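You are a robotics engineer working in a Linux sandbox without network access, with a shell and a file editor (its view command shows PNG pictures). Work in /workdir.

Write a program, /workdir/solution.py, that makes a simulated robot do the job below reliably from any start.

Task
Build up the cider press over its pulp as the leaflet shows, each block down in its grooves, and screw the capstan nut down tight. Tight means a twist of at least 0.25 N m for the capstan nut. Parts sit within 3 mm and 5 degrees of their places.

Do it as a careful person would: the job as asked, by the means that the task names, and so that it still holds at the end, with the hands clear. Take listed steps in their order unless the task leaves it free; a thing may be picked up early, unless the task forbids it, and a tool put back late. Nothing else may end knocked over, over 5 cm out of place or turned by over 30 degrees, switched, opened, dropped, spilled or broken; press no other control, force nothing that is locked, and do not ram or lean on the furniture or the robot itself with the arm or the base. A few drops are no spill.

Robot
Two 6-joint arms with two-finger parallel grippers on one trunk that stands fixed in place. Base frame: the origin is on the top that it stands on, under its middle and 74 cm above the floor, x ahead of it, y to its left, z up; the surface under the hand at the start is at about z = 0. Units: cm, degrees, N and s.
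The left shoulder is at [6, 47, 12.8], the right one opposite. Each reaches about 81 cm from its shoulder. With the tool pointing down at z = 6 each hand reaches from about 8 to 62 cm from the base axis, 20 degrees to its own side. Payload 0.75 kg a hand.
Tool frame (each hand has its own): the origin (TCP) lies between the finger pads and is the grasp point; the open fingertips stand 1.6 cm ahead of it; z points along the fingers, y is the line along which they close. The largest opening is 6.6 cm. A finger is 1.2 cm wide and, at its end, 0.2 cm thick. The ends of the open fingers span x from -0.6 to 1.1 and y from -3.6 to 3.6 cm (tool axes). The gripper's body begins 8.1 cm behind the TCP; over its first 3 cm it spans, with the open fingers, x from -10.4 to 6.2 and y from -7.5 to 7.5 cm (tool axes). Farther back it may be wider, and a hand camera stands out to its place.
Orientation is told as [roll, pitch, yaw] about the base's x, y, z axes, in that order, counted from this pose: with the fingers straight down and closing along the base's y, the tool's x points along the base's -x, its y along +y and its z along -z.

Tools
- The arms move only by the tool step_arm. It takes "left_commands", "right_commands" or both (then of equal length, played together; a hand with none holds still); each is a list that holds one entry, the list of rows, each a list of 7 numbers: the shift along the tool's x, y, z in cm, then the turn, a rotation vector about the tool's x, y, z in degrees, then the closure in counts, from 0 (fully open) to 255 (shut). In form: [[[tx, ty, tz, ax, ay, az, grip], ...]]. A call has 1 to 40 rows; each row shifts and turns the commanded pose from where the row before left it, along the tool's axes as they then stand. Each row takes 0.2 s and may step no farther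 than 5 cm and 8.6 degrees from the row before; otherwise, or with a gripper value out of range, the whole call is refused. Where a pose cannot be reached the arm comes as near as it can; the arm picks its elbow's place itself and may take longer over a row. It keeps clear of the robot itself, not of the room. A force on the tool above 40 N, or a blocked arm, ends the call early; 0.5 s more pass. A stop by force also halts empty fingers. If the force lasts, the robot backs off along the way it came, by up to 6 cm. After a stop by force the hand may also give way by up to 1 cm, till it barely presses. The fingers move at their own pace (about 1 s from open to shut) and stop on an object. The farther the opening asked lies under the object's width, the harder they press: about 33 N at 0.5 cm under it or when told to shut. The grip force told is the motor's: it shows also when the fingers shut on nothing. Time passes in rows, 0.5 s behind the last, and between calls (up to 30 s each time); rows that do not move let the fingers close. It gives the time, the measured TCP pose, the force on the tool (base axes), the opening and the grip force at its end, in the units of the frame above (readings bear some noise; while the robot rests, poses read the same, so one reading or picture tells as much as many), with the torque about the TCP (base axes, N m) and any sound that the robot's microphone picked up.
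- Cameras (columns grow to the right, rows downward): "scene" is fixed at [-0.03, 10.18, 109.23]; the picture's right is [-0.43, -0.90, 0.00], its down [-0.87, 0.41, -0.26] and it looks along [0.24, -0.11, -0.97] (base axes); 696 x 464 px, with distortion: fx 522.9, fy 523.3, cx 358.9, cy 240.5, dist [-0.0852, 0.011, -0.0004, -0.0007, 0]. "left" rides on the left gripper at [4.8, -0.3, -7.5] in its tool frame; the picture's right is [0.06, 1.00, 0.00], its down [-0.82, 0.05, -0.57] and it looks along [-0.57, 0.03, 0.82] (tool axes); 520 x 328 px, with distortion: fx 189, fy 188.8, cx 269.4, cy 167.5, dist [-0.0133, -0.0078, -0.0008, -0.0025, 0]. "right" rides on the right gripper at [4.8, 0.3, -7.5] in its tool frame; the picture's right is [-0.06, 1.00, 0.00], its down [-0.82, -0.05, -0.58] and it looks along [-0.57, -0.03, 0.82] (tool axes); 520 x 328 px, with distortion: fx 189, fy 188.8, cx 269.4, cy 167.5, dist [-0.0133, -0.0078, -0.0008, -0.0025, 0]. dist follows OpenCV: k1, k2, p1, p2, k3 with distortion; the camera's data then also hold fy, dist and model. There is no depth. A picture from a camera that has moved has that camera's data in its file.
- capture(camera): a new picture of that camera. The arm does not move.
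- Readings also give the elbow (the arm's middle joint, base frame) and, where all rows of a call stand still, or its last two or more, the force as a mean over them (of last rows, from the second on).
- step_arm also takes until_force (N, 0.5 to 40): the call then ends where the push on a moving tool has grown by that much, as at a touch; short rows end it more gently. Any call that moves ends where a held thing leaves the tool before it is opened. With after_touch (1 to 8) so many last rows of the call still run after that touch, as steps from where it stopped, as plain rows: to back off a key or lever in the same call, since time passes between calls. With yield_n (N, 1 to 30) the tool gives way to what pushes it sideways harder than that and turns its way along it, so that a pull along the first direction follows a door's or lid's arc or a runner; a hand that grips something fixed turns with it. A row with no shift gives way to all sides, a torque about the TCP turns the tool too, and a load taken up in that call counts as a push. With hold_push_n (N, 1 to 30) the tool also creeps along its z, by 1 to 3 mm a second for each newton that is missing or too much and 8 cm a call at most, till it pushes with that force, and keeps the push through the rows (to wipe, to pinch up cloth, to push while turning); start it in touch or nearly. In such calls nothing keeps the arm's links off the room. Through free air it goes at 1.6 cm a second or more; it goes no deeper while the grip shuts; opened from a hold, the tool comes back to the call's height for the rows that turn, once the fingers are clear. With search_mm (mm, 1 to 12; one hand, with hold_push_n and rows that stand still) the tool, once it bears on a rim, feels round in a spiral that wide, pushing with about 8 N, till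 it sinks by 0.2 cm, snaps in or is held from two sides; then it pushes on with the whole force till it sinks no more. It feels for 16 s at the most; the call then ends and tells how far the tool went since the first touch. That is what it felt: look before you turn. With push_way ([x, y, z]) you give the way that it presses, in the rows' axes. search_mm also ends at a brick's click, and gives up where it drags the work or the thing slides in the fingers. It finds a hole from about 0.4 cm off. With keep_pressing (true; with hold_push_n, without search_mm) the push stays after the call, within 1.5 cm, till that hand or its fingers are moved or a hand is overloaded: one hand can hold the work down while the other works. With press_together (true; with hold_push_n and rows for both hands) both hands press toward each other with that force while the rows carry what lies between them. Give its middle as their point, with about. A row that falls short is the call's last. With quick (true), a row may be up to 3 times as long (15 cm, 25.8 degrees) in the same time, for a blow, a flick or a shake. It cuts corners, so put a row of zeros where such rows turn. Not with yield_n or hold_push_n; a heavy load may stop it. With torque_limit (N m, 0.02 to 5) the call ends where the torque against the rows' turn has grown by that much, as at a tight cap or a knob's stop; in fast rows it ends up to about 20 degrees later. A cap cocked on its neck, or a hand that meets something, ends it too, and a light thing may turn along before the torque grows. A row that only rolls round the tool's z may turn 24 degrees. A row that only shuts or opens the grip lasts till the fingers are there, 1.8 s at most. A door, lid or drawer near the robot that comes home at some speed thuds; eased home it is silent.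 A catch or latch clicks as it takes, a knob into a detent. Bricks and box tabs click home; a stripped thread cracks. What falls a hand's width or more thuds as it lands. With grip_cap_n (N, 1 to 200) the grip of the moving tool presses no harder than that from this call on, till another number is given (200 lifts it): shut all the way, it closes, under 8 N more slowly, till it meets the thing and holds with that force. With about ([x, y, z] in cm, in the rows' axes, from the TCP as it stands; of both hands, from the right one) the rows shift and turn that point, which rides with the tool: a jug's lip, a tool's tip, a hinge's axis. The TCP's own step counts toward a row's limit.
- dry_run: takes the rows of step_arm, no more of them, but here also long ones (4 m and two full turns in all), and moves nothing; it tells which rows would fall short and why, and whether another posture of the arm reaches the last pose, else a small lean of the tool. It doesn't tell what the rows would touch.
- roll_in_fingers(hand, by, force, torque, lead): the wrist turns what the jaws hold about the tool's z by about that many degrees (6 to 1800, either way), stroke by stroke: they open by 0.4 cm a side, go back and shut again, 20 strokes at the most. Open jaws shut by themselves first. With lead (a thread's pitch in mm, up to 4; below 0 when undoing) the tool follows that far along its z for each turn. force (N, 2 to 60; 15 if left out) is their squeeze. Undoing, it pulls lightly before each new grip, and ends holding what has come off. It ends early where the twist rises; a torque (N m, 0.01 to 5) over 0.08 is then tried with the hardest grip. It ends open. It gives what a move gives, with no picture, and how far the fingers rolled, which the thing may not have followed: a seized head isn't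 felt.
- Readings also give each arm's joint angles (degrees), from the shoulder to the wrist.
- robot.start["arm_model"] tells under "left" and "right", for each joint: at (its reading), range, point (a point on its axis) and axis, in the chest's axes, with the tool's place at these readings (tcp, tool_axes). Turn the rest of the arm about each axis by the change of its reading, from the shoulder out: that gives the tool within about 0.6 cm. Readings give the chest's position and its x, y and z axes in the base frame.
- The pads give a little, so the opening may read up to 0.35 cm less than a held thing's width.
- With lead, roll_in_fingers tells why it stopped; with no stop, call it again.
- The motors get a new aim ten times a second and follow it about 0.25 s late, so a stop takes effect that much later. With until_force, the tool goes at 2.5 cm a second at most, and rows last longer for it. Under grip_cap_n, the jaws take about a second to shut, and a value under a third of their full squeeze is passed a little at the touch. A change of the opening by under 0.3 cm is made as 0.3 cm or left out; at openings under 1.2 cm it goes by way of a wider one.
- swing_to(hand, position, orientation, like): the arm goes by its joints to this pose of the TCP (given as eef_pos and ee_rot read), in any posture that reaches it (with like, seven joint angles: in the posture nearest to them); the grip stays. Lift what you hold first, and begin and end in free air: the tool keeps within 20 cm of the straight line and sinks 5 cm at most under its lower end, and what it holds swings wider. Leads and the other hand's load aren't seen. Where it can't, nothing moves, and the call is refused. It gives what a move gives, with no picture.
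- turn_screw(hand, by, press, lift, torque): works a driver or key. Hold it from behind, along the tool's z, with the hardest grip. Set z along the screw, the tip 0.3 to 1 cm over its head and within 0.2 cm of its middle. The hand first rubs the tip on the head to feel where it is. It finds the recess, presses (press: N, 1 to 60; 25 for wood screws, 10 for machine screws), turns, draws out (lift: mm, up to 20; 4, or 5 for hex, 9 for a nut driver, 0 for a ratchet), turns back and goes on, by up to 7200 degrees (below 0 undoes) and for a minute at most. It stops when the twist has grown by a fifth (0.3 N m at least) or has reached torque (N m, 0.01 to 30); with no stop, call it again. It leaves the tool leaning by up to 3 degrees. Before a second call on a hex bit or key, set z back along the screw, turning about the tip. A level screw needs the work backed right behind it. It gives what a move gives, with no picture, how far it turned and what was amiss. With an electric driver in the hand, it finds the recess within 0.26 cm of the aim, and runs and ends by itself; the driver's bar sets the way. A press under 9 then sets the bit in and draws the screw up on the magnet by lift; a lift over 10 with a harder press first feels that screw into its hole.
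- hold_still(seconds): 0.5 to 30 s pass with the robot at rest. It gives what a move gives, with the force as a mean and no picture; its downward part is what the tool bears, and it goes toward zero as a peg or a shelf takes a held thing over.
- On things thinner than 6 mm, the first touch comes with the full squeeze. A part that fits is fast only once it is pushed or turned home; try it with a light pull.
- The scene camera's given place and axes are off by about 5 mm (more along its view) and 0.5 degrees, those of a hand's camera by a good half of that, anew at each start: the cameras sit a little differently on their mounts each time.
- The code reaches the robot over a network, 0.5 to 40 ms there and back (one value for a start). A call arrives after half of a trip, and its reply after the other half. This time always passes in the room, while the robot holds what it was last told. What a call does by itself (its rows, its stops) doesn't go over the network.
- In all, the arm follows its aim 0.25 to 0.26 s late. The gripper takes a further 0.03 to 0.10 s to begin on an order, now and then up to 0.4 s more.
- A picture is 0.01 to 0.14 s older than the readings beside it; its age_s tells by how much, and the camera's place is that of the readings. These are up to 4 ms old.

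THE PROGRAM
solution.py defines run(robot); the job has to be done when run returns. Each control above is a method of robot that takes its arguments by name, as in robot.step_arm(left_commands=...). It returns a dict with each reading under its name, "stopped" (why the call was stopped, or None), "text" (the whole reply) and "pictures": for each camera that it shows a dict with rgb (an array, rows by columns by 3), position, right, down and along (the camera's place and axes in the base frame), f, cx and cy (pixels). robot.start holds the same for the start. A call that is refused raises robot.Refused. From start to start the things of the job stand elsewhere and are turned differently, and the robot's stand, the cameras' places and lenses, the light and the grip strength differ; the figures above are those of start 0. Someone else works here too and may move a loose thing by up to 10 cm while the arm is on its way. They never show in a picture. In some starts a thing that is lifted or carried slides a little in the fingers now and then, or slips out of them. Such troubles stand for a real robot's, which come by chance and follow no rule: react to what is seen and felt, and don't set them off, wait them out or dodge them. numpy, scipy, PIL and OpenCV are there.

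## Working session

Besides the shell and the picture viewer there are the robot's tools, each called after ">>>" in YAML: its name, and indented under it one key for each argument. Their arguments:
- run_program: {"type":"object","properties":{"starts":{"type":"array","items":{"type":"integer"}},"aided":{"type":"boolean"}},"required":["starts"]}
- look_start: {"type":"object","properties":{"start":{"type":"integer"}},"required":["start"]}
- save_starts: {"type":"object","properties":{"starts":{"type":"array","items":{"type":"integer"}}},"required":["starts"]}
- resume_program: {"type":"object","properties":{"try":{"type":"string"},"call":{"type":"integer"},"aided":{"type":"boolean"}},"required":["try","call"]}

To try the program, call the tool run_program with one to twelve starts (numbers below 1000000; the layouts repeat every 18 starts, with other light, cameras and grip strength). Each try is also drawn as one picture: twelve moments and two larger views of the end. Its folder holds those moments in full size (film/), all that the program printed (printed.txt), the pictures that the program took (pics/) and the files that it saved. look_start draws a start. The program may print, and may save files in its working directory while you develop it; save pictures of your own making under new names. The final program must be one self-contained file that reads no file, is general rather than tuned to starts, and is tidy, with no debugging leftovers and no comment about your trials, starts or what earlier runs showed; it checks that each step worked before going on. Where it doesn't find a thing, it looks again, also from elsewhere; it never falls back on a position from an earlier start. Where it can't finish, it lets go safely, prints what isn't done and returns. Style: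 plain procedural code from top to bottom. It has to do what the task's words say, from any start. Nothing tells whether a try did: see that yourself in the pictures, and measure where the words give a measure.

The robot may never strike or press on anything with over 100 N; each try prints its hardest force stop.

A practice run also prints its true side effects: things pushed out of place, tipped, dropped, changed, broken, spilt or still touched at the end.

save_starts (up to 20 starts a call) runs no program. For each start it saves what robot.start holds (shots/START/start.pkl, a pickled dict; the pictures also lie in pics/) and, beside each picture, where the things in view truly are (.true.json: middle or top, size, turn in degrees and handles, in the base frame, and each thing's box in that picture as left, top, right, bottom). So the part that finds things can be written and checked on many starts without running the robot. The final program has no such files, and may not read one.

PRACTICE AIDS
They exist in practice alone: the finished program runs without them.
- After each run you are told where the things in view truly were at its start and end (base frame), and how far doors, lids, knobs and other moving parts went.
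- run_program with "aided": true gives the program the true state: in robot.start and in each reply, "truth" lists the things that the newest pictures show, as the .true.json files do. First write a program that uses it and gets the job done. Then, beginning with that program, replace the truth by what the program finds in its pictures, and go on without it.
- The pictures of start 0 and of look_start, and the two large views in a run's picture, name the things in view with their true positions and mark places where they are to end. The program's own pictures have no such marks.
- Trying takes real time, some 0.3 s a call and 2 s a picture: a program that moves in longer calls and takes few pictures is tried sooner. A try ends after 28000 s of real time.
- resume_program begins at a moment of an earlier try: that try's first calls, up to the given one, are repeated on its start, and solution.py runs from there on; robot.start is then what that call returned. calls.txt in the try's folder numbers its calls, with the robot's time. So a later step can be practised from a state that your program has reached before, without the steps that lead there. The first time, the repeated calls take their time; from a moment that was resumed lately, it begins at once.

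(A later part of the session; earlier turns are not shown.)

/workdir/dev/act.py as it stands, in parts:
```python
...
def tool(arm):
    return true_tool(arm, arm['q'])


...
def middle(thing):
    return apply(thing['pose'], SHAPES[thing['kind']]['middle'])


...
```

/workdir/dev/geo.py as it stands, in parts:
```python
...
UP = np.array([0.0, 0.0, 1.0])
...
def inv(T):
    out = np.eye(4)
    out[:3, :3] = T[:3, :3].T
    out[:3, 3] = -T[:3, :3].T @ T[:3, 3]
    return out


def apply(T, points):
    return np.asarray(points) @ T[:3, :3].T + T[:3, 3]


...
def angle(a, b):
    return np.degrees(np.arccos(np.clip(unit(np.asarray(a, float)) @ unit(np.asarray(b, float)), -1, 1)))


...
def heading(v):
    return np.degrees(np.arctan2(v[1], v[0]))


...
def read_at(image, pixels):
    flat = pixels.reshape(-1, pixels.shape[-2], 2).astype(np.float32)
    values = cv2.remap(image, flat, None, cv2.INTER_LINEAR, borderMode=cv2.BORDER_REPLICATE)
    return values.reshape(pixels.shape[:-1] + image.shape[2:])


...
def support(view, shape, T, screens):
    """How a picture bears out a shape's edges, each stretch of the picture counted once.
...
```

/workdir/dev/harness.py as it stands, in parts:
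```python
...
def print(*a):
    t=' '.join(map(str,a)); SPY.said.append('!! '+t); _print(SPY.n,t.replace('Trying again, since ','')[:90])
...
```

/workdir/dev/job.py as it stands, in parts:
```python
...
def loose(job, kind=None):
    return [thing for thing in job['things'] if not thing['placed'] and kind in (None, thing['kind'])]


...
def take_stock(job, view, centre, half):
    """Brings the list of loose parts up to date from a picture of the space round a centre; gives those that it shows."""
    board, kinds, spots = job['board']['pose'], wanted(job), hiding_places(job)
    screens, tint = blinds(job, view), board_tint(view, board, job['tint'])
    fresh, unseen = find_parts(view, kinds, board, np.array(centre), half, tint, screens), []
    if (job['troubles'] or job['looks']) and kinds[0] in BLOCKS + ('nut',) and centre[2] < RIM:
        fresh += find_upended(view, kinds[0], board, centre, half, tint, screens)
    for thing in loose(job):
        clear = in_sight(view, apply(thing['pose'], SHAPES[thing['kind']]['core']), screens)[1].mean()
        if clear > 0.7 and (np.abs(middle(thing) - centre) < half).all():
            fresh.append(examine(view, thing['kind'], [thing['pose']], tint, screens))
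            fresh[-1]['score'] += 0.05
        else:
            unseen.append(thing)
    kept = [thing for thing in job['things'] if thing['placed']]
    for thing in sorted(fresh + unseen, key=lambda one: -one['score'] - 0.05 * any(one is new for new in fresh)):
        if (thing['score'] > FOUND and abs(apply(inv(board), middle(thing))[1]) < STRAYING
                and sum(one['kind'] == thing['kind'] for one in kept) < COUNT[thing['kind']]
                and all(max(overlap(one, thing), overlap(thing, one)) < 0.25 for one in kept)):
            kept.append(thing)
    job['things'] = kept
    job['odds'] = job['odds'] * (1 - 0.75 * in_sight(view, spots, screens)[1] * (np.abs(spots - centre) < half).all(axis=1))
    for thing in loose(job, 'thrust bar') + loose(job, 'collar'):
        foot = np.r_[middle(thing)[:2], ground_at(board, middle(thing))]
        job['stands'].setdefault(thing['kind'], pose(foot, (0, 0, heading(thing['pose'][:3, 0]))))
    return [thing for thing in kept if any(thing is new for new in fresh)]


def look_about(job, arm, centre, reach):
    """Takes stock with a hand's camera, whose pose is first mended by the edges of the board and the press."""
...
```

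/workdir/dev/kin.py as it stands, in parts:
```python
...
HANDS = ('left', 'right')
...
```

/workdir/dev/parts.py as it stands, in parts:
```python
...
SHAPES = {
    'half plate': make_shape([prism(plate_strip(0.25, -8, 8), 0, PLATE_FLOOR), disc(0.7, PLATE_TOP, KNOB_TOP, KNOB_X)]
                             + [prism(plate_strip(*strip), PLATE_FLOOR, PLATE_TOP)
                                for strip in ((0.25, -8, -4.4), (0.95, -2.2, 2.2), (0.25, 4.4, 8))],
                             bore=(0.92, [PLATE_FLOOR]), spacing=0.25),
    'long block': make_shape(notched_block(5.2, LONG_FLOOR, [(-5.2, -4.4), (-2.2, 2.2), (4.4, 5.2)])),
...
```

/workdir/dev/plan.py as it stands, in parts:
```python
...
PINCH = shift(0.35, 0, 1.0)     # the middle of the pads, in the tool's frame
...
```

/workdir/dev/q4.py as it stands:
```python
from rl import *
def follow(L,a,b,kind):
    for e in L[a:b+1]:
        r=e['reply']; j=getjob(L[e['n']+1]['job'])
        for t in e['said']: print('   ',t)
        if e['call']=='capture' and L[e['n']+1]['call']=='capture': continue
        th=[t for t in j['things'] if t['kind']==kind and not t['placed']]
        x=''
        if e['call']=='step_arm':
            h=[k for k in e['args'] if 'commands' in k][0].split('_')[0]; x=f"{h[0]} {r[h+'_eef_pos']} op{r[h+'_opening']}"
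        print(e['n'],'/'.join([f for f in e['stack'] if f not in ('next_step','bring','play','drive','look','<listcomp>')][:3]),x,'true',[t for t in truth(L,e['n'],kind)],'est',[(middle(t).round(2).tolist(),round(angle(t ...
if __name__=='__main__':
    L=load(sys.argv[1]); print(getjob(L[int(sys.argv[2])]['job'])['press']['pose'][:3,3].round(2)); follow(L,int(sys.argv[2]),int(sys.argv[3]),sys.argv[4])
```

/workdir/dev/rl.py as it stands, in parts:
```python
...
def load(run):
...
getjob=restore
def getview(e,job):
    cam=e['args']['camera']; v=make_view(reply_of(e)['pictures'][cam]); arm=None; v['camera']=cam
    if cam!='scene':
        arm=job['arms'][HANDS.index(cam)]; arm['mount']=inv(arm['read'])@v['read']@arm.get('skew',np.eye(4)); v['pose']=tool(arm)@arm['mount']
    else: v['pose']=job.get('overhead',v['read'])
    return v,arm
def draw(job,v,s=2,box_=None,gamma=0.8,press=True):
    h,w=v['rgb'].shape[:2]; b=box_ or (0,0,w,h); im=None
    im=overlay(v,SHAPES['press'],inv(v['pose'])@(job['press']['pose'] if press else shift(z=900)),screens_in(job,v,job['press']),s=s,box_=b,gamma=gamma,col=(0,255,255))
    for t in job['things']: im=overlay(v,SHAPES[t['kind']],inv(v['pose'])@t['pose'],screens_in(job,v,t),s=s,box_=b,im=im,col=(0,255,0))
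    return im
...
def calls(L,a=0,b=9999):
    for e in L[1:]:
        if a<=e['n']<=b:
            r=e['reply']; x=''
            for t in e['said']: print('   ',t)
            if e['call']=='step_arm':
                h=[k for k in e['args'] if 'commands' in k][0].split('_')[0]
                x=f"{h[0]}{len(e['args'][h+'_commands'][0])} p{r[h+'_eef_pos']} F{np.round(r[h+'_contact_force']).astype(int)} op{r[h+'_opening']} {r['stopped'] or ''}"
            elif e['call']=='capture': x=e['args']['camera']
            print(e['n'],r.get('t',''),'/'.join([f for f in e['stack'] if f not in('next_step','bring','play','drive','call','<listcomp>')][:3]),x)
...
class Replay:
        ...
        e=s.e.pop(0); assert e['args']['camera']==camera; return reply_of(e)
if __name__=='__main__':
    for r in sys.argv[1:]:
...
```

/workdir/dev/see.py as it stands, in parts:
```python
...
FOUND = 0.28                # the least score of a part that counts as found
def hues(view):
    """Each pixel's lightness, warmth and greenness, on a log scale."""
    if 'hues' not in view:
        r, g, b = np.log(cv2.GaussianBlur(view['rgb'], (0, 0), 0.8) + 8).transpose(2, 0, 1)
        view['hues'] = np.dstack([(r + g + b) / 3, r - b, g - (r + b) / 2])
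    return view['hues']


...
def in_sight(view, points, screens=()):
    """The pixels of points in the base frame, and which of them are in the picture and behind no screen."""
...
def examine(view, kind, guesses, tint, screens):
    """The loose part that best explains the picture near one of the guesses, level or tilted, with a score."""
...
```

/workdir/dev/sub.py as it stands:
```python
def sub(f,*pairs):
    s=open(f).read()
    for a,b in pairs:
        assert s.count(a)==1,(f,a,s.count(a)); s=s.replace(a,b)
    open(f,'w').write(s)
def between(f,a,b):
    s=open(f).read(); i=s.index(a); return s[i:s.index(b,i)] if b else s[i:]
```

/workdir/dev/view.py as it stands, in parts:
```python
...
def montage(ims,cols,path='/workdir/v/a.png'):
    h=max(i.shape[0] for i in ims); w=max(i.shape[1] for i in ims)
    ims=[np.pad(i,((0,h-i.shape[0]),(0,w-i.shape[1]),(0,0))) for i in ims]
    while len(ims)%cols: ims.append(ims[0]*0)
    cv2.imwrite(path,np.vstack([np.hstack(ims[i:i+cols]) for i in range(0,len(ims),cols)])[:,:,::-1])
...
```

```bash
cd /workdir/dev; export OPENBLAS_NUM_THREADS=1; cat > c19.py <<'EOF'
from rl import *
def tips(run,ns):
    L=load(run)
    for n in ns:
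        e=L[n]; j=getjob(L[n+1]['job']); r=e['reply']; h=[k for k in e['args'] if 'commands' in k][0].split('_')[0]; arm=j['arms'][HANDS.index(h)]; X=tool(arm); o=arm['opening']/2
        th=min(j['things'],key=lambda t:np.linalg.norm(middle(t)-X[:3,3]))
        print(run,n,e['stack'][-3:],'tips z',apply(X,[(x,y,1.6) for y in (-o,o) for x in (-0.1,0.86)])[:,2].round(2),'pinch-thing',((X@PINCH)[:3,3]-th['pose'][:3,3]).round(2),'thing z %.2f'%th['pose'][2,3],'lean %d'%angle(-X[:3,2],UP),'F',np.round(r[h+'_contact_force']),'op',arm['opening'],'q',arm['q'].round(0))
tips('026:98',[255,257,258,259,260,266,269,275,278,284,287]); tips('026:100',range(440,448)); 
EOF
python3 c19.py 2>&1 | cut -c1-220; python3 rl.py 026:106 | cut -c1-300 | tail -22
```

```text
026:98 255 ['glide', 'drive', 'play'] tips z [3.2  3.56 3.2  3.57] pinch-thing [ 0.47 -0.3   2.82] thing z 1.10 lean 22 F [3. 1. 3.] op 5.98 q [32. 39. 78. 21. 75. 58.]
026:98 257 ['glide', 'drive', 'play'] tips z [1.59 1.96 1.61 1.98] pinch-thing [0.2  0.01 1.1 ] thing z 1.23 lean 22 F [ 6.  0. 19.] op 6.06 q [32. 40. 79. 22. 73. 58.]
026:98 258 ['line_up', 'drive', 'play'] tips z [1.59 1.96 1.62 1.99] pinch-thing [ 0.22 -0.01  1.1 ] thing z 1.23 lean 22 F [-10.  -8.  14.] op 6.02 q [32. 40. 79. 22. 73. 58.]
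026:98 259 ['line_up', 'drive', 'play'] tips z [1.59 1.97 1.61 1.99] pinch-thing [ 0.22 -0.01  1.1 ] thing z 1.23 lean 23 F [-9. -8. 14.] op 6.02 q [32. 41. 79. 23. 73. 57.]
026:98 260 ['line_up', 'drive', 'play'] tips z [1.6  1.99 1.61 2.  ] pinch-thing [ 0.23 -0.02  1.11] thing z 1.23 lean 24 F [-10.  -8.  13.] op 6.02 q [32. 41. 79. 23. 74. 57.]
026:98 266 ['glide', 'drive', 'play'] tips z [1.61 1.98 1.59 1.97] pinch-thing [-0.1   0.13  1.16] thing z 1.16 lean 22 F [-6.  0. 19.] op 6.08 q [  52.   26.  103.  -28.   40. -104.]
026:98 269 ['line_up', 'drive', 'play'] tips z [1.57 1.97 1.63 2.02] pinch-thing [0.   0.28 1.17] thing z 1.16 lean 24 F [ -9. -10.  12.] op 5.94 q [  52.   27.  103.  -30.   41. -102.]
026:98 275 ['glide', 'drive', 'play'] tips z [1.66 2.03 1.68 2.04] pinch-thing [0.26 0.09 1.15] thing z 1.24 lean 22 F [ 7.  2. 18.] op 6.03 q [36. 46. 69. 14. 84. 36.]
026:98 278 ['line_up', 'drive', 'play'] tips z [1.67 2.06 1.72 2.1 ] pinch-thing [0.28 0.06 1.18] thing z 1.24 lean 23 F [-8. -8. 12.] op 6.01 q [35. 47. 68. 15. 85. 35.]
026:98 284 ['glide', 'drive', 'play'] tips z [1.59 2.09 1.61 2.11] pinch-thing [ 0.22 -0.18  1.1 ] thing z 1.25 lean 30 F [-2. -7. 20.] op 6.01 q [ 29.  27. 105.  45.  41.  90.]
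026:98 287 ['glide', 'drive', 'play'] tips z [1.6  2.09 1.63 2.13] pinch-thing [ 0.4  -0.17  1.12] thing z 1.25 lean 30 F [-1. -7. 16.] op 5.98 q [ 29.  27. 105.  46.  41.  90.]
026:100 440 ['line_up', 'drive', 'play'] tips z [1.46 1.58 1.48 1.59] pinch-thing [ 0.01 -0.05  1.02] thing z 1.10 lean 6 F [-7. -6. 15.] op 6.1 q [32. 27. 99.  9. 54. 84.]
026:100 441 ['line_up', 'drive', 'play'] tips z [1.45 1.57 1.47 1.58] pinch-thing [ 0.01 -0.05  1.01] thing z 1.10 lean 6 F [-6. -5. 15.] op 6.1 q [32. 27. 99.  9. 54. 84.]
026:100 442 ['line_up', 'drive', 'play'] tips z [1.45 1.57 1.47 1.58] pinch-thing [ 0.01 -0.05  1.01] thing z 1.10 lean 6 F [-7. -6. 18.] op 6.12 q [32. 27. 99.  9. 54. 84.]
026:100 443 ['line_up', 'drive', 'play'] tips z [1.45 1.57 1.47 1.58] pinch-thing [ 0.02 -0.05  1.01] thing z 1.10 lean 6 F [-7. -6. 17.] op 6.12 q [32. 27. 99.  9. 54. 84.]
026:100 444 ['line_up', 'drive', 'play'] tips z [1.45 1.57 1.47 1.58] pinch-thing [ 0.02 -0.05  1.01] thing z 1.10 lean 6 F [-6. -6. 18.] op 6.14 q [32. 27. 99.  9. 54. 84.]
026:100 445 ['line_up', 'drive', 'play'] tips z [1.45 1.57 1.47 1.58] pinch-thing [ 0.02 -0.04  1.01] thing z 1.10 lean 6 F [-6. -7. 18.] op 6.14 q [32. 27. 99.  9. 54. 84.]
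026:100 446 ['line_up', 'drive', 'play'] tips z [1.45 1.57 1.47 1.58] pinch-thing [ 0.02 -0.04  1.01] thing z 1.10 lean 6 F [-7. -6. 16.] op 6.14 q [32. 27. 99.  9. 54. 84.]
026:100 447 ['take', 'set_grip', 'play'] tips z [1.46 1.58 1.46 1.58] pinch-thing [0.   0.08 1.01] thing z 1.10 lean 7 F [-10.  -8.  15.] op 3.15 q [32. 27. 98. 10. 55. 84.]
!! Trying again, since the right hand is held back.
 free_han@116
 approach@126 take@128 lift@132 regard_l@133 insert(R long block)@134
!! Trying again, since the right hand is held back.
 free_han@141
 approach@151 take@155 lift@160
!! Trying again, since the long block slipped out of the right hand.
 free_han@161
 approach@162 take@164 lift@168 regard_l@169 pass_ove@170
!! Trying again, since the right hand has no room to watch the press.
 free_han@184
 approach@195 take@197 lift@201 regard_l@202 insert(L long block)@203 0.18/0.06 0.06/0.03 -> 0.10/-0.02
 approach@227 take@229 lift@233 regard_l@234 insert(R long block)@235 0.09/0.05 -> 0.07/0.01
 approach@257 take@259 lift@263 regard_l@264 insert(R dark block)@265 0.22/-0.02 0.01/-0.02 -> 0.06/-0.03
 approach@294 take@296 lift@300 regard_l@301 insert(R dark block)@302 0.03/0.04 -> 0.07/0.03
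 approach@322 take@324 lift@329 regard_l@330 insert(L thrust bar)@331 0.14/-0.10 0.06/0.05 -> 0.14/0.05
 approach@355 take@357 lift@361 regard_l@362
!! Trying again, since DROP collar.
 approach@366 take@370 lift@382 regard_l@383 insert(R collar)@384 0.07/-0.06 -> 0.09/-0.06
 approach@402 take@404 lift@408 regard_l@409 insert(R nut)@410 0.04/0.04 -> 0.08/1.11 screw_do@438 1.08/0.08 0.94/0.06 0.82/-0.03 0.68/0.06 0.53/0.07 0.40/0.00 0.25/0.06 0.11/0.15 -0.03/0.60 leave@522
!! The press is built up and the nut is tight (0.60 N m).
 @524
```

```bash
cd /workdir/dev; export OPENBLAS_NUM_THREADS=1; python3 q4.py 026:100 43 100 'half plate' | cut -c1-200 | sed 's/(\[[0-9. ,-]*15\.[45]\], [0-9.-]*, 0)//; s/approach\///'
```

```text
[34.99 -4.09 14.8 ]
    -> 0.01/-0.06
43 travel l [41.41, 16.04, 12.02] op3.98 true [, ([42.6, 14.9, 2.9], 56.0, 0)] est [([43.56, 15.55, 2.75], 4)]
44 look_about  true [, ([42.6, 14.9, 2.9], 56.0, 0)] est [([43.48, 15.54, 2.93], 1)]
45 take/line_up/glide l [41.48, 16.26, 7.62] op3.98 true [, ([42.6, 14.9, 2.9], 56.0, 0)] est [([43.48, 15.54, 2.93], 1)]
46 take  true [, ([42.6, 14.9, 2.9], 56.0, 0)] est [([43.49, 15.54, 2.96], 1)]
47 take/line_up/glide l [41.36, 16.14, 4.96] op3.98 true [, ([42.6, 14.9, 2.9], 56.0, 0)] est [([43.49, 15.54, 2.96], 1)]
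48 take/line_up l [41.35, 16.15, 4.83] op3.98 true [, ([42.6, 14.9, 2.9], 56.0, 0)] est [([43.49, 15.54, 2.96], 1)]
49 take/set_grip l [41.35, 16.14, 4.83] op1.29 true [, ([42.6, 14.9, 2.9], 56.0, 0)] est [([43.49, 15.54, 2.96], 1)]
50 lift/draw_back/glide l [41.41, 16.04, 8.87] op1.29 true [, ([42.7, 14.8, 6.9], 56.0, 0)] est [([43.55, 15.44, 7.02], 1)]
51 regard_load/regard_load  true [, ([42.7, 14.8, 6.9], 56.0, 0)] est [([43.57, 15.49, 6.96], 2)]
52 set_down/travel l [26.95, 14.3, 8.07] op1.29 true [, ([25.0, 13.9, 6.1], -91.0, 1)] est [([26.01, 14.29, 6.14], 0)]
53 set_down/regard_load/regard_load  true [, ([25.0, 13.9, 6.1], -91.0, 1)] est [([26.11, 14.39, 6.12], 2)]
54 set_down/line_up/glide l [26.91, 13.92, 6.43] op1.29 true [, ([25.0, 13.4, 4.5], -90.0, 3)] est [([26.11, 13.88, 4.5], 2)]
55 set_down/heave l [26.81, 14.13, 5.35] op1.29 true [, ([24.9, 13.6, 3.4], -90.0, 2)] est [([25.97, 14.13, 3.42], 0)]
56 set_down/heave l [26.8, 14.13, 4.9] op1.29 true [, ([24.9, 13.7, 3.0], -90.0, 1)] est [([25.95, 14.15, 2.96], 0)]
57 set_down/heave l [26.8, 14.11, 4.76] op1.29 true [, ([24.9, 13.7, 2.9], -89.0, 0)] est [([25.95, 14.13, 2.83], 1)]
58 let_go/relax l [26.8, 14.1, 4.75] op1.29 true [, ([24.9, 13.7, 2.9], -89.0, 0)] est [([25.95, 14.12, 2.82], 1)]
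59 let_go/set_grip l [26.8, 14.1, 4.75] op2.4 true [, ([24.9, 13.7, 2.9], -89.0, 0)] est [([25.95, 14.12, 2.82], 1)]
60 let_go/draw_back/glide l [26.82, 14.1, 9.57] op2.4 true [, ([24.9, 13.7, 2.9], -89.0, 0)] est [([25.95, 14.12, 2.82], 1)]
61 travel l [27.09, 16.71, 11.43] op4.0 true [, ([24.9, 13.7, 2.9], -89.0, 0)] est [([25.95, 14.12, 2.82], 1)]
62 look_about  true [, ([24.9, 13.7, 2.9], -89.0, 0)] est []
63 seek/look_over l [25.15, 17.5, 23.52] op6.6 true [, ([24.9, 13.7, 2.9], -89.0, 0)] est []
64 seek/look_over  true [, ([24.9, 13.7, 2.9], -89.0, 0)] est [([25.65, 14.3, 3.15], 2)]
65 travel l [26.64, 16.8, 11.74] op4.0 true [, ([24.9, 13.7, 2.9], -89.0, 0)] est [([25.65, 14.3, 3.15], 2)]
66 look_about  true [, ([24.9, 13.7, 2.9], -89.0, 0)] est []
67 seek/park l [26.96, 52.76, 29.8] op4.0 true [, ([24.9, 13.7, 2.9], -89.0, 0)] est []
68 seek/park r [26.77, -54.17, 29.74] op6.6 true [, ([24.9, 13.7, 2.9], -89.0, 0)] est []
69 seek/look_down  true [, ([24.9, 13.7, 2.9], -89.0, 0)] est [([25.74, 14.19, 2.77], 9)]
70 travel l [25.49, 16.94, 10.57] op4.0 true [, ([24.9, 13.7, 2.9], -89.0, 0)] est [([25.74, 14.19, 2.77], 9)]
71 look_about  true [, ([24.9, 13.7, 2.9], -89.0, 0)] est []
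72 seek/look_over l [24.3, 16.81, 23.3] op6.6 true [, ([24.9, 13.7, 2.9], -89.0, 0)] est []
73 seek/look_over  true [, ([24.9, 13.7, 2.9], -89.0, 0)] est [([25.63, 14.32, 3.15], 2)]
74 travel l [26.41, 16.87, 11.56] op4.0 true [, ([24.9, 13.7, 2.9], -89.0, 0)] est [([25.63, 14.32, 3.15], 2)]
75 look_about  true [, ([24.9, 13.7, 2.9], -89.0, 0)] est []
76 seek/look_over l [21.01, 16.52, 23.41] op6.6 true [, ([24.9, 13.7, 2.9], -89.0, 0)] est []
77 seek/look_over  true [, ([24.9, 13.7, 2.9], -89.0, 0)] est [([25.61, 14.24, 2.96], 5)]
78 travel l [26.11, 17.02, 11.37] op4.0 true [, ([24.9, 13.7, 2.9], -89.0, 0)] est [([25.61, 14.24, 2.96], 5)]
79 look_about  true [, ([24.9, 13.7, 2.9], -89.0, 0)] est []
80 seek/look_over l [27.58, 17.45, 23.56] op6.6 true [, ([24.9, 13.7, 2.9], -89.0, 0)] est []
81 seek/look_over  true [, ([24.9, 13.7, 2.9], -89.0, 0)] est [([25.73, 14.31, 2.93], 2)]
82 travel l [27.25, 17.03, 11.12] op4.0 true [, ([24.9, 13.7, 2.9], -89.0, 0)] est [([25.73, 14.31, 2.93], 2)]
83 look_about  true [, ([24.9, 13.7, 2.9], -89.0, 0)] est []
    !! Trying again, since the half plate does not lie as it seemed.
84 seek/look_over l [23.49, 15.39, 23.37] op6.6 true [, ([24.9, 13.7, 2.9], -89.0, 0)] est []
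85 seek/look_over  true [, ([24.9, 13.7, 2.9], -89.0, 0)] est [([25.72, 14.24, 3.11], 5)]
86 travel l [26.07, 16.9, 11.57] op4.0 true [, ([24.9, 13.7, 2.9], -89.0, 0)] est [([25.72, 14.24, 3.11], 5)]
87 look_about  true [, ([24.9, 13.7, 2.9], -89.0, 0)] est []
88 seek/park l [17.13, 65.15, 29.66] op4.0 true [, ([24.9, 13.7, 2.9], -89.0, 0)] est []
89 seek/park r [17.28, -66.91, 29.08] op6.6 true [, ([24.9, 13.7, 2.9], -89.0, 0)] est []
90 seek/look_down  true [, ([24.9, 13.7, 2.9], -89.0, 0)] est [([25.75, 14.21, 2.77], 8)]
91 travel l [26.4, 17.27, 10.61] op4.0 true [, ([24.9, 13.7, 2.9], -89.0, 0)] est [([25.75, 14.21, 2.77], 8)]
92 look_about  true [, ([24.9, 13.7, 2.9], -89.0, 0)] est []
93 seek/look_over l [26.49, 17.31, 23.55] op6.6 true [, ([24.9, 13.7, 2.9], -89.0, 0)] est []
94 seek/look_over  true [, ([24.9, 13.7, 2.9], -89.0, 0)] est [([25.8, 14.42, 3.06], 1)]
95 travel l [26.69, 16.89, 11.32] op4.0 true [, ([24.9, 13.7, 2.9], -89.0, 0)] est [([25.8, 14.42, 3.06], 1)]
96 look_about  true [, ([24.9, 13.7, 2.9], -89.0, 0)] est []
97 seek/look_over l [27.74, 16.86, 23.37] op6.6 true [, ([24.9, 13.7, 2.9], -89.0, 0)] est []
98 seek/look_over  true [, ([24.9, 13.7, 2.9], -89.0, 0)] est [([25.73, 14.46, 3.01], 3)]
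99 travel l [27.29, 17.13, 11.18] op4.0 true [, ([24.9, 13.7, 2.9], -89.0, 0)] est [([25.73, 14.46, 3.01], 3)]
100 look_about  true [, ([24.9, 13.7, 2.9], -89.0, 0)] est []
```

```bash
cd /workdir/dev; cat see.py
```

```text
from parts import *

# ---------------------------------------------------------------- finding things in a picture

# a part's lightness, warmth and greenness beside the board's, and how much they vary
HUES = {'half plate': ((0.05, 0.62, 0.01), (0.35, 0.16, 0.05)), 'long block': ((-0.35, 0.9, 0.0), (0.4, 0.18, 0.05)),
        'dark block': ((-1.25, 0.85, -0.09), (0.65, 0.25, 0.06)), 'thrust bar': ((-0.85, 1.35, -0.6), (0.6, 0.4, 0.22)),
        'collar': ((-0.7, 1.3, 0.24), (0.55, 0.4, 0.1)), 'nut': ((-1.55, 0.05, -0.06), (0.65, 0.2, 0.07)),
        'leaflet': ((0.45, 0.13, -0.04), (0.25, 0.12, 0.06))}
BLOCKS = ('long block', 'dark block')
SYMMETRY = {'half plate': 360, 'collar': 1, 'nut': 90}
FOUND = 0.28                # the least score of a part that counts as found


def hues(view):
    """Each pixel's lightness, warmth and greenness, on a log scale."""
    if 'hues' not in view:
        r, g, b = np.log(cv2.GaussianBlur(view['rgb'], (0, 0), 0.8) + 8).transpose(2, 0, 1)
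        view['hues'] = np.dstack([(r + g + b) / 3, r - b, g - (r + b) / 2])
    return view['hues']


def likeness(values, kind, tint):
    usual, spread = HUES[kind]
    return np.float32(1 / (1 + np.sum(((values - tint - usual) / spread) ** 2, axis=-1) / 6) ** 2)


def in_sight(view, points, screens=()):
    """The pixels of points in the base frame, and which of them are in the picture and behind no screen."""
    seen = apply(inv(view['pose']), points)
    pixels = project(view, seen)
    clear = in_picture(view, pixels) & (seen[..., 2] > 3)
    for shape, S, margin in screens:
        clear[clear] = ~hidden_by(shape, inv(S)[:3, 3], apply(inv(S), seen[clear]), margin)
    return pixels, clear


def board_tint(view, board, otherwise=None):
    """The board's hue in a picture, by which the light and the camera's colour cast are told."""
    pixels, clear = in_sight(view, apply(board, [(x, y, 0) for x in range(-13, 14) for y in range(-38, 39) if np.hypot(x, y) > 11]))
    values = read_at(hues(view), pixels[None])[0]
    values = values[clear & (values[:, 0] > 4.1) & (values[:, 1] < 0.35)]
    return np.median(values, axis=0) if len(values) > 100 else otherwise


def find_panel(view, alike, frame, half, xs, ys, turns):
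    """The pose on the table at which a rectangle, in a frame that rides with it, stands out most in a map."""
    ring = np.array([(a, b) for a in np.linspace(-1, 1, 9) for b in np.linspace(-1, 1, 9) if 1 in (abs(a), abs(b))])
    marks = apply(frame, np.c_[np.vstack([ring * (np.array(half) - 1.3), ring * (np.array(half) + 1.3)]), np.zeros(64)])
    places, choices = np.array([(x, y, 0) for x in xs for y in ys]), []
    for turn in turns:
        pixels, clear = in_sight(view, apply(spin(z=turn), marks) + places[:, None])
        score = np.where(clear, read_at(alike, pixels), 0.5) @ np.repeat([1, -1], 32)
        choices.append((score.max(), pose(places[score.argmax()], (0, 0, turn))))
    return max(choices, key=first)[1]


def find_stand(view):
    """The poses of the board, the press and the leaflet in the scene's picture, or None where one does not show."""
    light, warm = hues(view)[..., 0], hues(view)[..., 1]
    board = find_panel(view, (1 - warm) * (light > 4), shift(z=BOARD_TOP), (15, 40), np.arange(18, 56, 1.5),
                       np.arange(-30, 30, 1.5), range(-45, 46, 3)) @ shift(z=BOARD_TOP)
    flat = locate(view, SHAPES['board'], inv(view['pose']) @ board, stiffness([1.5, 1.5, 0.7, 0.5, 0.5, 2]), [], 2.5)
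    tub = locate(view, SHAPES['press'], flat[0] @ shift(z=RIM), stiffness([3, 3, 0.2, 0.5, 0.5, 0.3]), [], 8)
    sightings = [(0, 1, flat[0], flat[3]), (0, 2, tub[0], tub[3]), (1, 2, shift(z=RIM), stiffness([3, 3] + [0.01] * 4))]
    standing = (9, 9, 0.01, 0.01, 0.01, 9)
    view['pose'], board, press = reconcile([view['pose'], board, board @ shift(z=RIM)], [[0.6] * 6, standing, standing], sightings)
    tint = board_tint(view, board)
    if tint is None or min(flat[1], tub[1]) < 0.4:
        return None
    leaflet = find_panel(view, likeness(hues(view), 'leaflet', tint), SHEET, (14.9, 21), range(35, 75), range(-40, 40), range(-32, 33, 4))
    sheet = locate(view, SHAPES['leaflet'], inv(view['pose']) @ leaflet, stiffness([1, 1, 0.1, 0.2, 0.2, 2]), [], 1.5)
    return (board, press, view['pose'] @ sheet[0]) if sheet[1] > 0.25 else None


def ground_at(board, points, margin=0.0):
    return BOARD_TOP * (np.abs(apply(inv(board), points)[..., :2]) + margin < (15, 40)).all(axis=-1)


def stood(kind, turn):
    """A part turned so, with its middle over the origin and its foot on the ground."""
    R = pose(turn=six(turn)[3:]) @ shift(*-SHAPES[kind]['middle'])
    return shift(z=-apply(R, SHAPES[kind]['corners'])[:, 2].min()) @ R


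def lying(kind, roll):
    """A part on the ground, rolled so far about its length."""
    return stood(kind, spin(x=roll))


def from_above(view, centre, half, height, cell, screens):
    """A picture redrawn on a level plane: the plane's points, their hues and edge maps, and which of them show."""
    xs, ys = (c + np.arange(-h, h, cell) for c, h in zip(centre, half[:2]))
    points = np.dstack([*np.meshgrid(xs, ys), np.full((len(ys), len(xs)), height)])
    pixels = in_sight(view, points)[0]
    clear = cv2.resize(np.float32(in_sight(view, points[1::4, 1::4], screens)[1]), (len(xs), len(ys))) > 0.6
    maps = edge_maps({'tone': read_at(view['tone'], pixels)})
    maps[:, PAD:-PAD, PAD:-PAD][:, ~clear] = 0.15
    return {'points': points, 'cell': cell, 'hues': read_at(hues(view), pixels), 'maps': maps, 'clear': clear}


def top_of(kind, roll):
    """The height of the main face that a lying part turns upward."""
    return PLATE_TOP if kind == 'half plate' else apply(lying(kind, roll), SHAPES[kind]['corners'])[:, 2].max()


def match_top(plane, kind, roll, tint):
    """For each point of a plane: how well the outline and hue of a part's top match there, and at which heading."""
    shape, size = SHAPES[kind], plane['clear'].shape
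    alike = np.pad(np.where(plane['clear'], likeness(plane['hues'], kind, tint), np.float32(0.25)), PAD)
    T, best, turns = lying(kind, roll), np.zeros(size), np.zeros(size)
    level = (np.abs(apply(T, shape['points'])[:, 2] - top_of(kind, roll) + 0.2) < 0.45) & (np.abs(shape['along'] @ T[2, :3]) < 0.1)
    outline = np.random.default_rng(0).permutation(np.flatnonzero(level))[:80]
    for turn in np.arange(0, 360 if roll else SYMMETRY.get(kind, 180), 6):
        T = spin(z=turn) @ lying(kind, roll)
        maps = maps_for(plane['maps'], np.cross(shape['along'][outline] @ T[:3, :3].T, UP))
        score = slide(maps, apply(T, shape['points'][outline]) / plane['cell'], *size)
        score *= np.sqrt(slide([alike] * 40, apply(T, shape['core']) / plane['cell'], *size))
        turns[score > best], best = turn, np.maximum(score, best)
    return best, turns


def rolled_over(kind, T):
    """A part's pose, and its pose the other way up unless that makes no difference."""
    centre = shift(*SHAPES[kind]['middle'])
    return [T] + [T @ centre @ spin(x=180) @ inv(centre)] * (kind not in ('thrust bar', 'collar'))


def examine(view, kind, guesses, tint, screens):
    """The loose part that best explains the picture near one of the guesses, level or tilted, with a score."""
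    shape, choices = SHAPES[kind], []
    most = np.minimum(np.degrees(2 / (shape['high'] - shape['low'])[1::-1]), 20)
    for T in (T for guess in guesses for T in rolled_over(kind, guess)):
        local = inv(pose(apply(T, shape['middle']), (0, 0, heading(T[:3, 0])))) @ T
        tilts = [STILL] + [inv(local) @ spin(*most * way) @ local for way in arc(1, step=90 if kind != 'nut' else 45)[:-1]]
        found = locate(view, shape, inv(view['pose']) @ T, stiffness((0.8, 0.8, 0.5, *0.6 * most, 5), local), screens, 0.8, tilts)
        odds, share = support(view, shape, found[0], screens)
        choices.append((odds - 1.5 * (T[2, 2] < -0.5), view['pose'] @ found[0], share))
    _, T, share = max(choices, key=first)
    pixels, clear = in_sight(view, apply(T, shape['core']), screens)
    alike = np.where(clear, likeness(read_at(hues(view), pixels[None])[0], kind, tint), 0.1)
    return {'kind': kind, 'pose': T, 'placed': False, 'score': share * np.sqrt(alike.mean())}


def find_parts(view, kinds, board, centre, half, tint, screens):
    """The loose parts of some kinds that a picture may show on a patch of the table, or of the press's top."""
    eye, found, floor = view['pose'][:3, 3], [], (centre[2] - 2.3) * (centre[2] > RIM)
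    cell = np.clip(1.5 * np.linalg.norm(eye - centre) / view['f'][0], 0.16, 0.25)
    planes = [from_above(view, centre, half, floor + height, cell, screens) for height in (2.3, 3.4)]
    around = np.ones((int(6 / cell) | 1,) * 2)
    for kind in kinds:
        matches = []
        for roll in (0, 90)[:1 + (kind in BLOCKS + ('thrust bar',))]:
            top = top_of(kind, roll)
            grounds = floor + ground_at(board, planes[0]['points']) + 0.6 * (top < 1.5)
            high = grounds + top > floor + 2.85
            (score, turns), (score2, turns2) = (match_top(plane, kind, roll, tint) for plane in planes)
            points = np.where(high[..., None], planes[1]['points'], planes[0]['points'])
            feet = eye + (points - eye) * ((grounds + top - eye[2]) / (points[..., 2] - eye[2]))[..., None] - top * UP
            matches.append((np.where(high, score2, score), np.where(high, turns2, turns), feet, roll))
        best = np.max([match[0] for match in matches], axis=0)
        tops = np.argwhere((best == cv2.dilate(best, around)) & (best > 0.2) & planes[0]['clear'])
        for y, x in sorted(tops, key=lambda top: -best[tuple(top)])[:2 * COUNT[kind] + 1]:
            near = np.linalg.norm(planes[0]['points'] - planes[0]['points'][y, x], axis=2) < 3
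            spots = [np.unravel_index(np.argmax(score * near), near.shape) for score, *_ in matches]
            guesses = [pose(feet[at], (0, 0, turns[at])) @ lying(kind, roll) for at, (_, turns, feet, roll) in zip(spots, matches)]
            found.append(examine(view, kind, guesses, tint, screens))
    return found


def find_upended(view, kind, board, centre, half, tint, screens):
    """Like find_parts, for a block that stands on its end or the nut on two of its wings, at patches of their hue."""
    shape, found = SHAPES[kind], []
    R = stood(kind, spin(x=90) @ spin(z=45) if kind == 'nut' else spin(y=90))
    turns = [inv(R) @ spin(z=a) @ R for a in range(0, 360, 15)]
    plane = from_above(view, centre, half, BOARD_TOP + apply(R, shape['middle'])[2], 0.25, screens)
    alike = cv2.GaussianBlur(likeness(plane['hues'], kind, tint) * plane['clear'], (0, 0), 4)
    tops = np.argwhere((alike == cv2.dilate(alike, np.ones((25, 25)))) & (alike > 0.2))
    for y, x in sorted(tops, key=lambda top: -alike[tuple(top)])[:4]:
        T = shift(*plane['points'][y, x, :2], ground_at(board, plane['points'][y, x])) @ R
        T = locate(view, shape, inv(view['pose']) @ T, stiffness((3, 3, 0.3, 2, 2, 90), R), screens, 4, turns)[0]
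        found.append(examine(view, kind, [view['pose'] @ T], tint, screens))
    return found
```

```bash
cd /workdir/dev; export OPENBLAS_NUM_THREADS=1; cat > c20.py <<'EOF'
from rl import *
def redo(L,n,kind):
    e=L[n]; j=getjob(e['job']); j['robot']=Replay([e]); arm=j['arms'][HANDS.index(e['args']['camera'])]
    th=max(loose(j,kind),key=lambda t:-np.linalg.norm(middle(t)-tool(arm)[:3,3])); old=jobmod.examine; V=[]
    import see
    def spy(view,k,g,tint,screens):
        r=old(view,k,g,tint,screens); V.append(view)
        if k==kind:
            T=inv(view['pose'])@r['pose']; pixels, clear = in_sight(view, apply(r['pose'], SHAPES[k]['core']), screens)
            print('  ',middle(r).round(1),round(heading(r['pose'][:3,0])),round(angle(r['pose'][:3,2],UP)),'score %.2f'%r['score'],'support',np.round(support(view,SHAPES[k],T,screens),2),'clear %.2f'%clear.mean(),'hue',np.median(read_at(hues(view),pixels[None])[0][clear]-tint,axis=0).round(2) if clear.any() else '','tint',tint.round(2))
            spy.last=r
        return r
    jobmod.examine=see.examine=spy
    try: fresh=look_about(j,arm,middle(th),14)
    finally: jobmod.examine=see.examine=old
    print(n,'was',middle(th).round(1),'fresh',[(t['kind'],round(float(t['score']),2)) for t in fresh])
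    if not any(t['kind']==kind for t in fresh): j['things'].append(spy.last)
    return draw(j,V[0],1.3)
if __name__=='__main__':
    L=load(sys.argv[1]); montage([redo(L,int(n),sys.argv[2]) for n in sys.argv[3:]],2)
EOF
python3 c20.py 026:100 'half plate' 62 66
```

```text
   [25.8 14.2  3. ] 1 0 score 0.37 support [39.53  0.56] clear 0.62 hue [-0.13  0.63 -0.01] tint [4.74 0.06 0.06]
   [18.3 12.8  1.7] -89 175 score 0.03 support [-24.37   0.03] clear 1.00 hue [0.06 0.59 0.  ] tint [4.74 0.06 0.06]
62 was [25.9 14.1  2.8] fresh []
   [25.9 14.4  3.1] 1 1 score 0.38 support [41.47  0.58] clear 0.62 hue [-0.14  0.64 -0.01] tint [4.73 0.06 0.06]
   [18.1 13.   1.7] -88 175 score 0.03 support [-27.3    0.03] clear 1.00 hue [0.05 0.59 0.  ] tint [4.73 0.06 0.06]
66 was [25.6 14.3  3.2] fresh []
```

View /workdir/v/a.png

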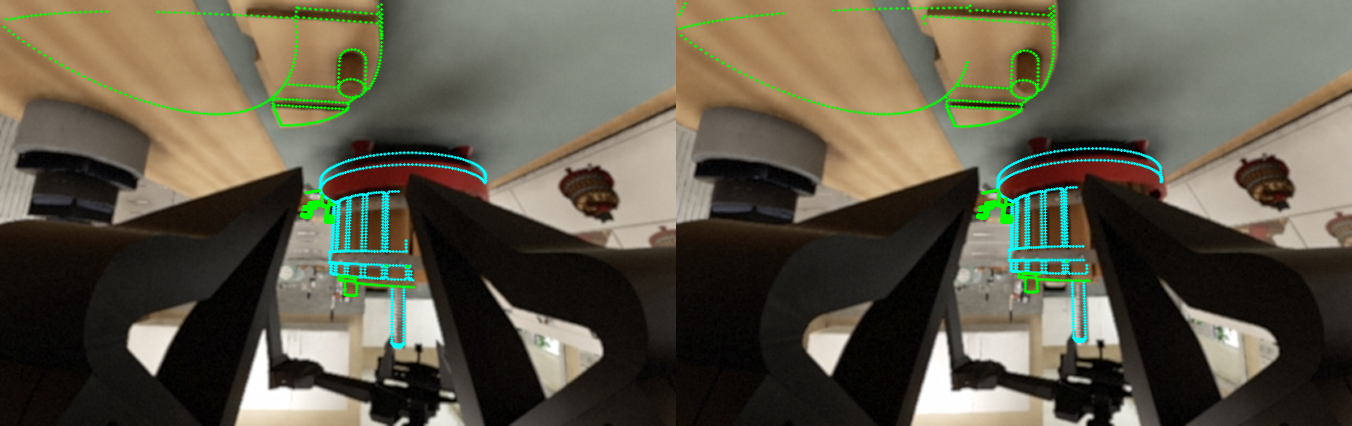

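```bash
cd /workdir/dev; export OPENBLAS_NUM_THREADS=1; python3 - <<'EOF'
from sub import *
sub('job.py',(between('job.py',"        clear = in_sight(view, apply(thing['pose'], SHAPES[thing['kind']]['core'])","    kept = "),
"""        clear = in_sight(view, apply(thing['pose'], SHAPES[thing['kind']]['core']), screens)[1].mean()
        clear *= (np.abs(middle(thing) - centre) < half).all()
        again = clear > 0.45 and examine(view, thing['kind'], [thing['pose']], tint, screens)
        if clear > 0.7 or again and again['score'] > FOUND:
            fresh.append(dict(again, score=again['score'] + 0.05))
        else:
            unseen.append(thing)
"""))
EOF
python3 c20.py 026:100 'half plate' 62 66 | grep fresh; python3 q4.py 026:98 68 76 'long block' | cut -c1-230; python3 q4.py 026:103 33 42 'half plate' | cut -c1-230;  python3 q4.py 026:100 128 135 'half plate' | cut -c1-230; python3 -c "
from rl import *
ims=[]
for r,n in (('026:98',71),('026:103',36),('026:100',131),('026:100',132)):
    L=load(r)
    if L[n]['call']!='capture': continue
    j=getjob(L[n]['job']); v,_=getview(L[n],j); ims.append(draw(j,v,1.3))
montage(ims,2)"
```

```text
62 was [25.9 14.1  2.8] fresh [('half plate', 0.42)]
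66 was [25.6 14.3  3.2] fresh [('half plate', 0.43)]
[33.62  0.05 14.8 ]
    -> 0.07/0.02
68 approach/travel r [30.22, -26.6, 10.76] op4.61 true [([26.7, -24.6, 2.4], -32.0, 0), ([47.9, -27.5, 2.4], -110.0, 0)] est [([26.28, -25.26, 2.48], 4), ([47.51, -28.07, 2.54], 4)]
69 approach/look_about  true [([26.7, -24.6, 2.4], -32.0, 0), ([47.9, -27.5, 2.4], -110.0, 0)] est [([26.35, -25.15, 2.4], 0), ([47.51, -28.07, 2.54], 4)]
70 take/line_up/glide r [29.64, -26.21, 6.32] op4.61 true [([30.8, -33.2, 2.4], -32.0, 0), ([47.9, -27.5, 2.4], -110.0, 0)] est [([26.35, -25.15, 2.4], 0), ([47.51, -28.07, 2.54], 4)]
71 take  true [([30.8, -33.2, 2.4], -32.0, 0), ([47.9, -27.5, 2.4], -110.0, 0)] est [([47.51, -28.07, 2.54], 4)]
    !! Trying again, since the long block is not where it was.
72 approach/travel r [45.85, -31.51, 11.03] op4.61 true [([30.8, -33.2, 2.4], -32.0, 0), ([47.9, -27.5, 2.4], -110.0, 0)] est [([47.51, -28.07, 2.54], 4)]
73 approach/look_about  true [([30.8, -33.2, 2.4], -32.0, 0), ([47.9, -27.5, 2.4], -110.0, 0)] est [([47.59, -28.1, 2.49], 2)]
74 take/line_up/glide r [46.71, -30.46, 6.03] op4.61 true [([30.8, -33.2, 2.4], -32.0, 0), ([47.9, -27.5, 2.4], -110.0, 0)] est [([47.59, -28.1, 2.49], 2)]
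75 take  true [([30.8, -33.2, 2.4], -32.0, 0), ([47.9, -27.5, 2.4], -110.0, 0)] est [([47.62, -28.08, 2.45], 1)]
76 take/line_up/glide r [46.82, -30.09, 3.37] op4.61 true [([30.8, -33.2, 2.4], -32.0, 0), ([47.9, -27.5, 2.4], -110.0, 0)] est [([47.62, -28.08, 2.45], 1)]
[34.3   1.83 14.8 ]
    -> 0.08/-0.00
33 approach/travel l [44.8, 21.05, 12.55] op3.99 true [([30.3, 0.5, 15.5], 90.0, 0), ([39.7, 20.5, 2.9], -135.0, 0)] est [([39.83, 21.98, 2.85], 1)]
34 approach/look_about  true [([30.3, 0.5, 15.5], 90.0, 0), ([39.7, 20.5, 2.9], -135.0, 0)] est [([39.88, 22.03, 2.89], 0)]
35 take/line_up/glide l [43.04, 20.03, 8.32] op3.99 true [([30.3, 0.5, 15.5], 90.0, 0), ([32.1, 17.0, 2.9], -128.0, 0)] est [([39.88, 22.03, 2.89], 0)]
36 take  true [([30.3, 0.5, 15.5], 90.0, 0), ([32.1, 17.0, 2.9], -128.0, 0)] est []
    !! Trying again, since the half plate is not where it was.
37 approach/seek/look_over l [37.07, 21.83, 23.5] op6.6 true [([30.3, 0.5, 15.5], 90.0, 0), ([32.1, 17.0, 2.9], -128.0, 0)] est []
38 approach/seek/look_over  true [([30.3, 0.5, 15.5], 90.0, 0), ([32.1, 17.0, 2.9], -128.0, 0)] est [([32.26, 18.57, 2.89], 1)]
39 approach/travel l [36.6, 17.76, 12.48] op3.99 true [([30.3, 0.5, 15.5], 90.0, 0), ([32.1, 17.0, 2.9], -128.0, 0)] est [([32.26, 18.57, 2.89], 1)]
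40 approach/look_about  true [([30.3, 0.5, 15.5], 90.0, 0), ([32.1, 17.0, 2.9], -128.0, 0)] est [([32.26, 18.37, 2.89], 1)]
41 take/line_up/glide l [35.51, 16.57, 8.37] op3.99 true [([30.3, 0.5, 15.5], 90.0, 0), ([32.1, 17.0, 2.9], -128.0, 0)] est [([32.26, 18.37, 2.89], 1)]
42 take  true [([30.3, 0.5, 15.5], 90.0, 0), ([32.1, 17.0, 2.9], -128.0, 0)] est [([32.28, 18.37, 2.87], 1)]
[34.99 -4.09 14.8 ]
128 approach/travel l [26.86, 17.09, 11.01] op4.0 true [([30.3, -4.5, 15.5], 90.0, 0), ([24.9, 13.7, 2.9], -89.0, 0)] est [([25.78, 14.34, 3.12], 1)]
129 approach/look_about  true [([30.3, -4.5, 15.5], 90.0, 0), ([24.9, 13.7, 2.9], -89.0, 0)] est [([25.9, 14.15, 2.9], 1)]
130 take/line_up/glide l [27.08, 15.41, 6.46] op4.0 true [([30.3, -4.5, 15.5], 90.0, 0), ([30.4, 20.3, 2.9], -93.0, 0)] est [([25.9, 14.15, 2.9], 1)]
131 take/line_up l [26.86, 15.29, 6.95] op4.0 true [([30.3, -4.5, 15.5], 90.0, 0), ([30.4, 20.3, 2.9], -93.0, 0)] est [([25.9, 14.15, 2.9], 1)]
132 take  true [([30.3, -4.5, 15.5], 90.0, 0), ([30.4, 20.3, 2.9], -93.0, 0)] est []
    !! Trying again, since the half plate is not where it was.
133 approach/seek/park l [17.29, 65.43, 30.09] op4.0 true [([30.3, -4.5, 15.5], 90.0, 0), ([30.4, 20.3, 2.9], -93.0, 0)] est []
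134 approach/seek/park r [16.98, -67.13, 29.36] op6.6 true [([30.3, -4.5, 15.5], 90.0, 0), ([30.4, 20.3, 2.9], -93.0, 0)] est []
135 approach/seek/look_down  true [([30.3, -4.5, 15.5], 90.0, 0), ([30.4, 20.3, 2.9], -93.0, 0)] est [([31.27, 20.95, 2.92], 2)]
```

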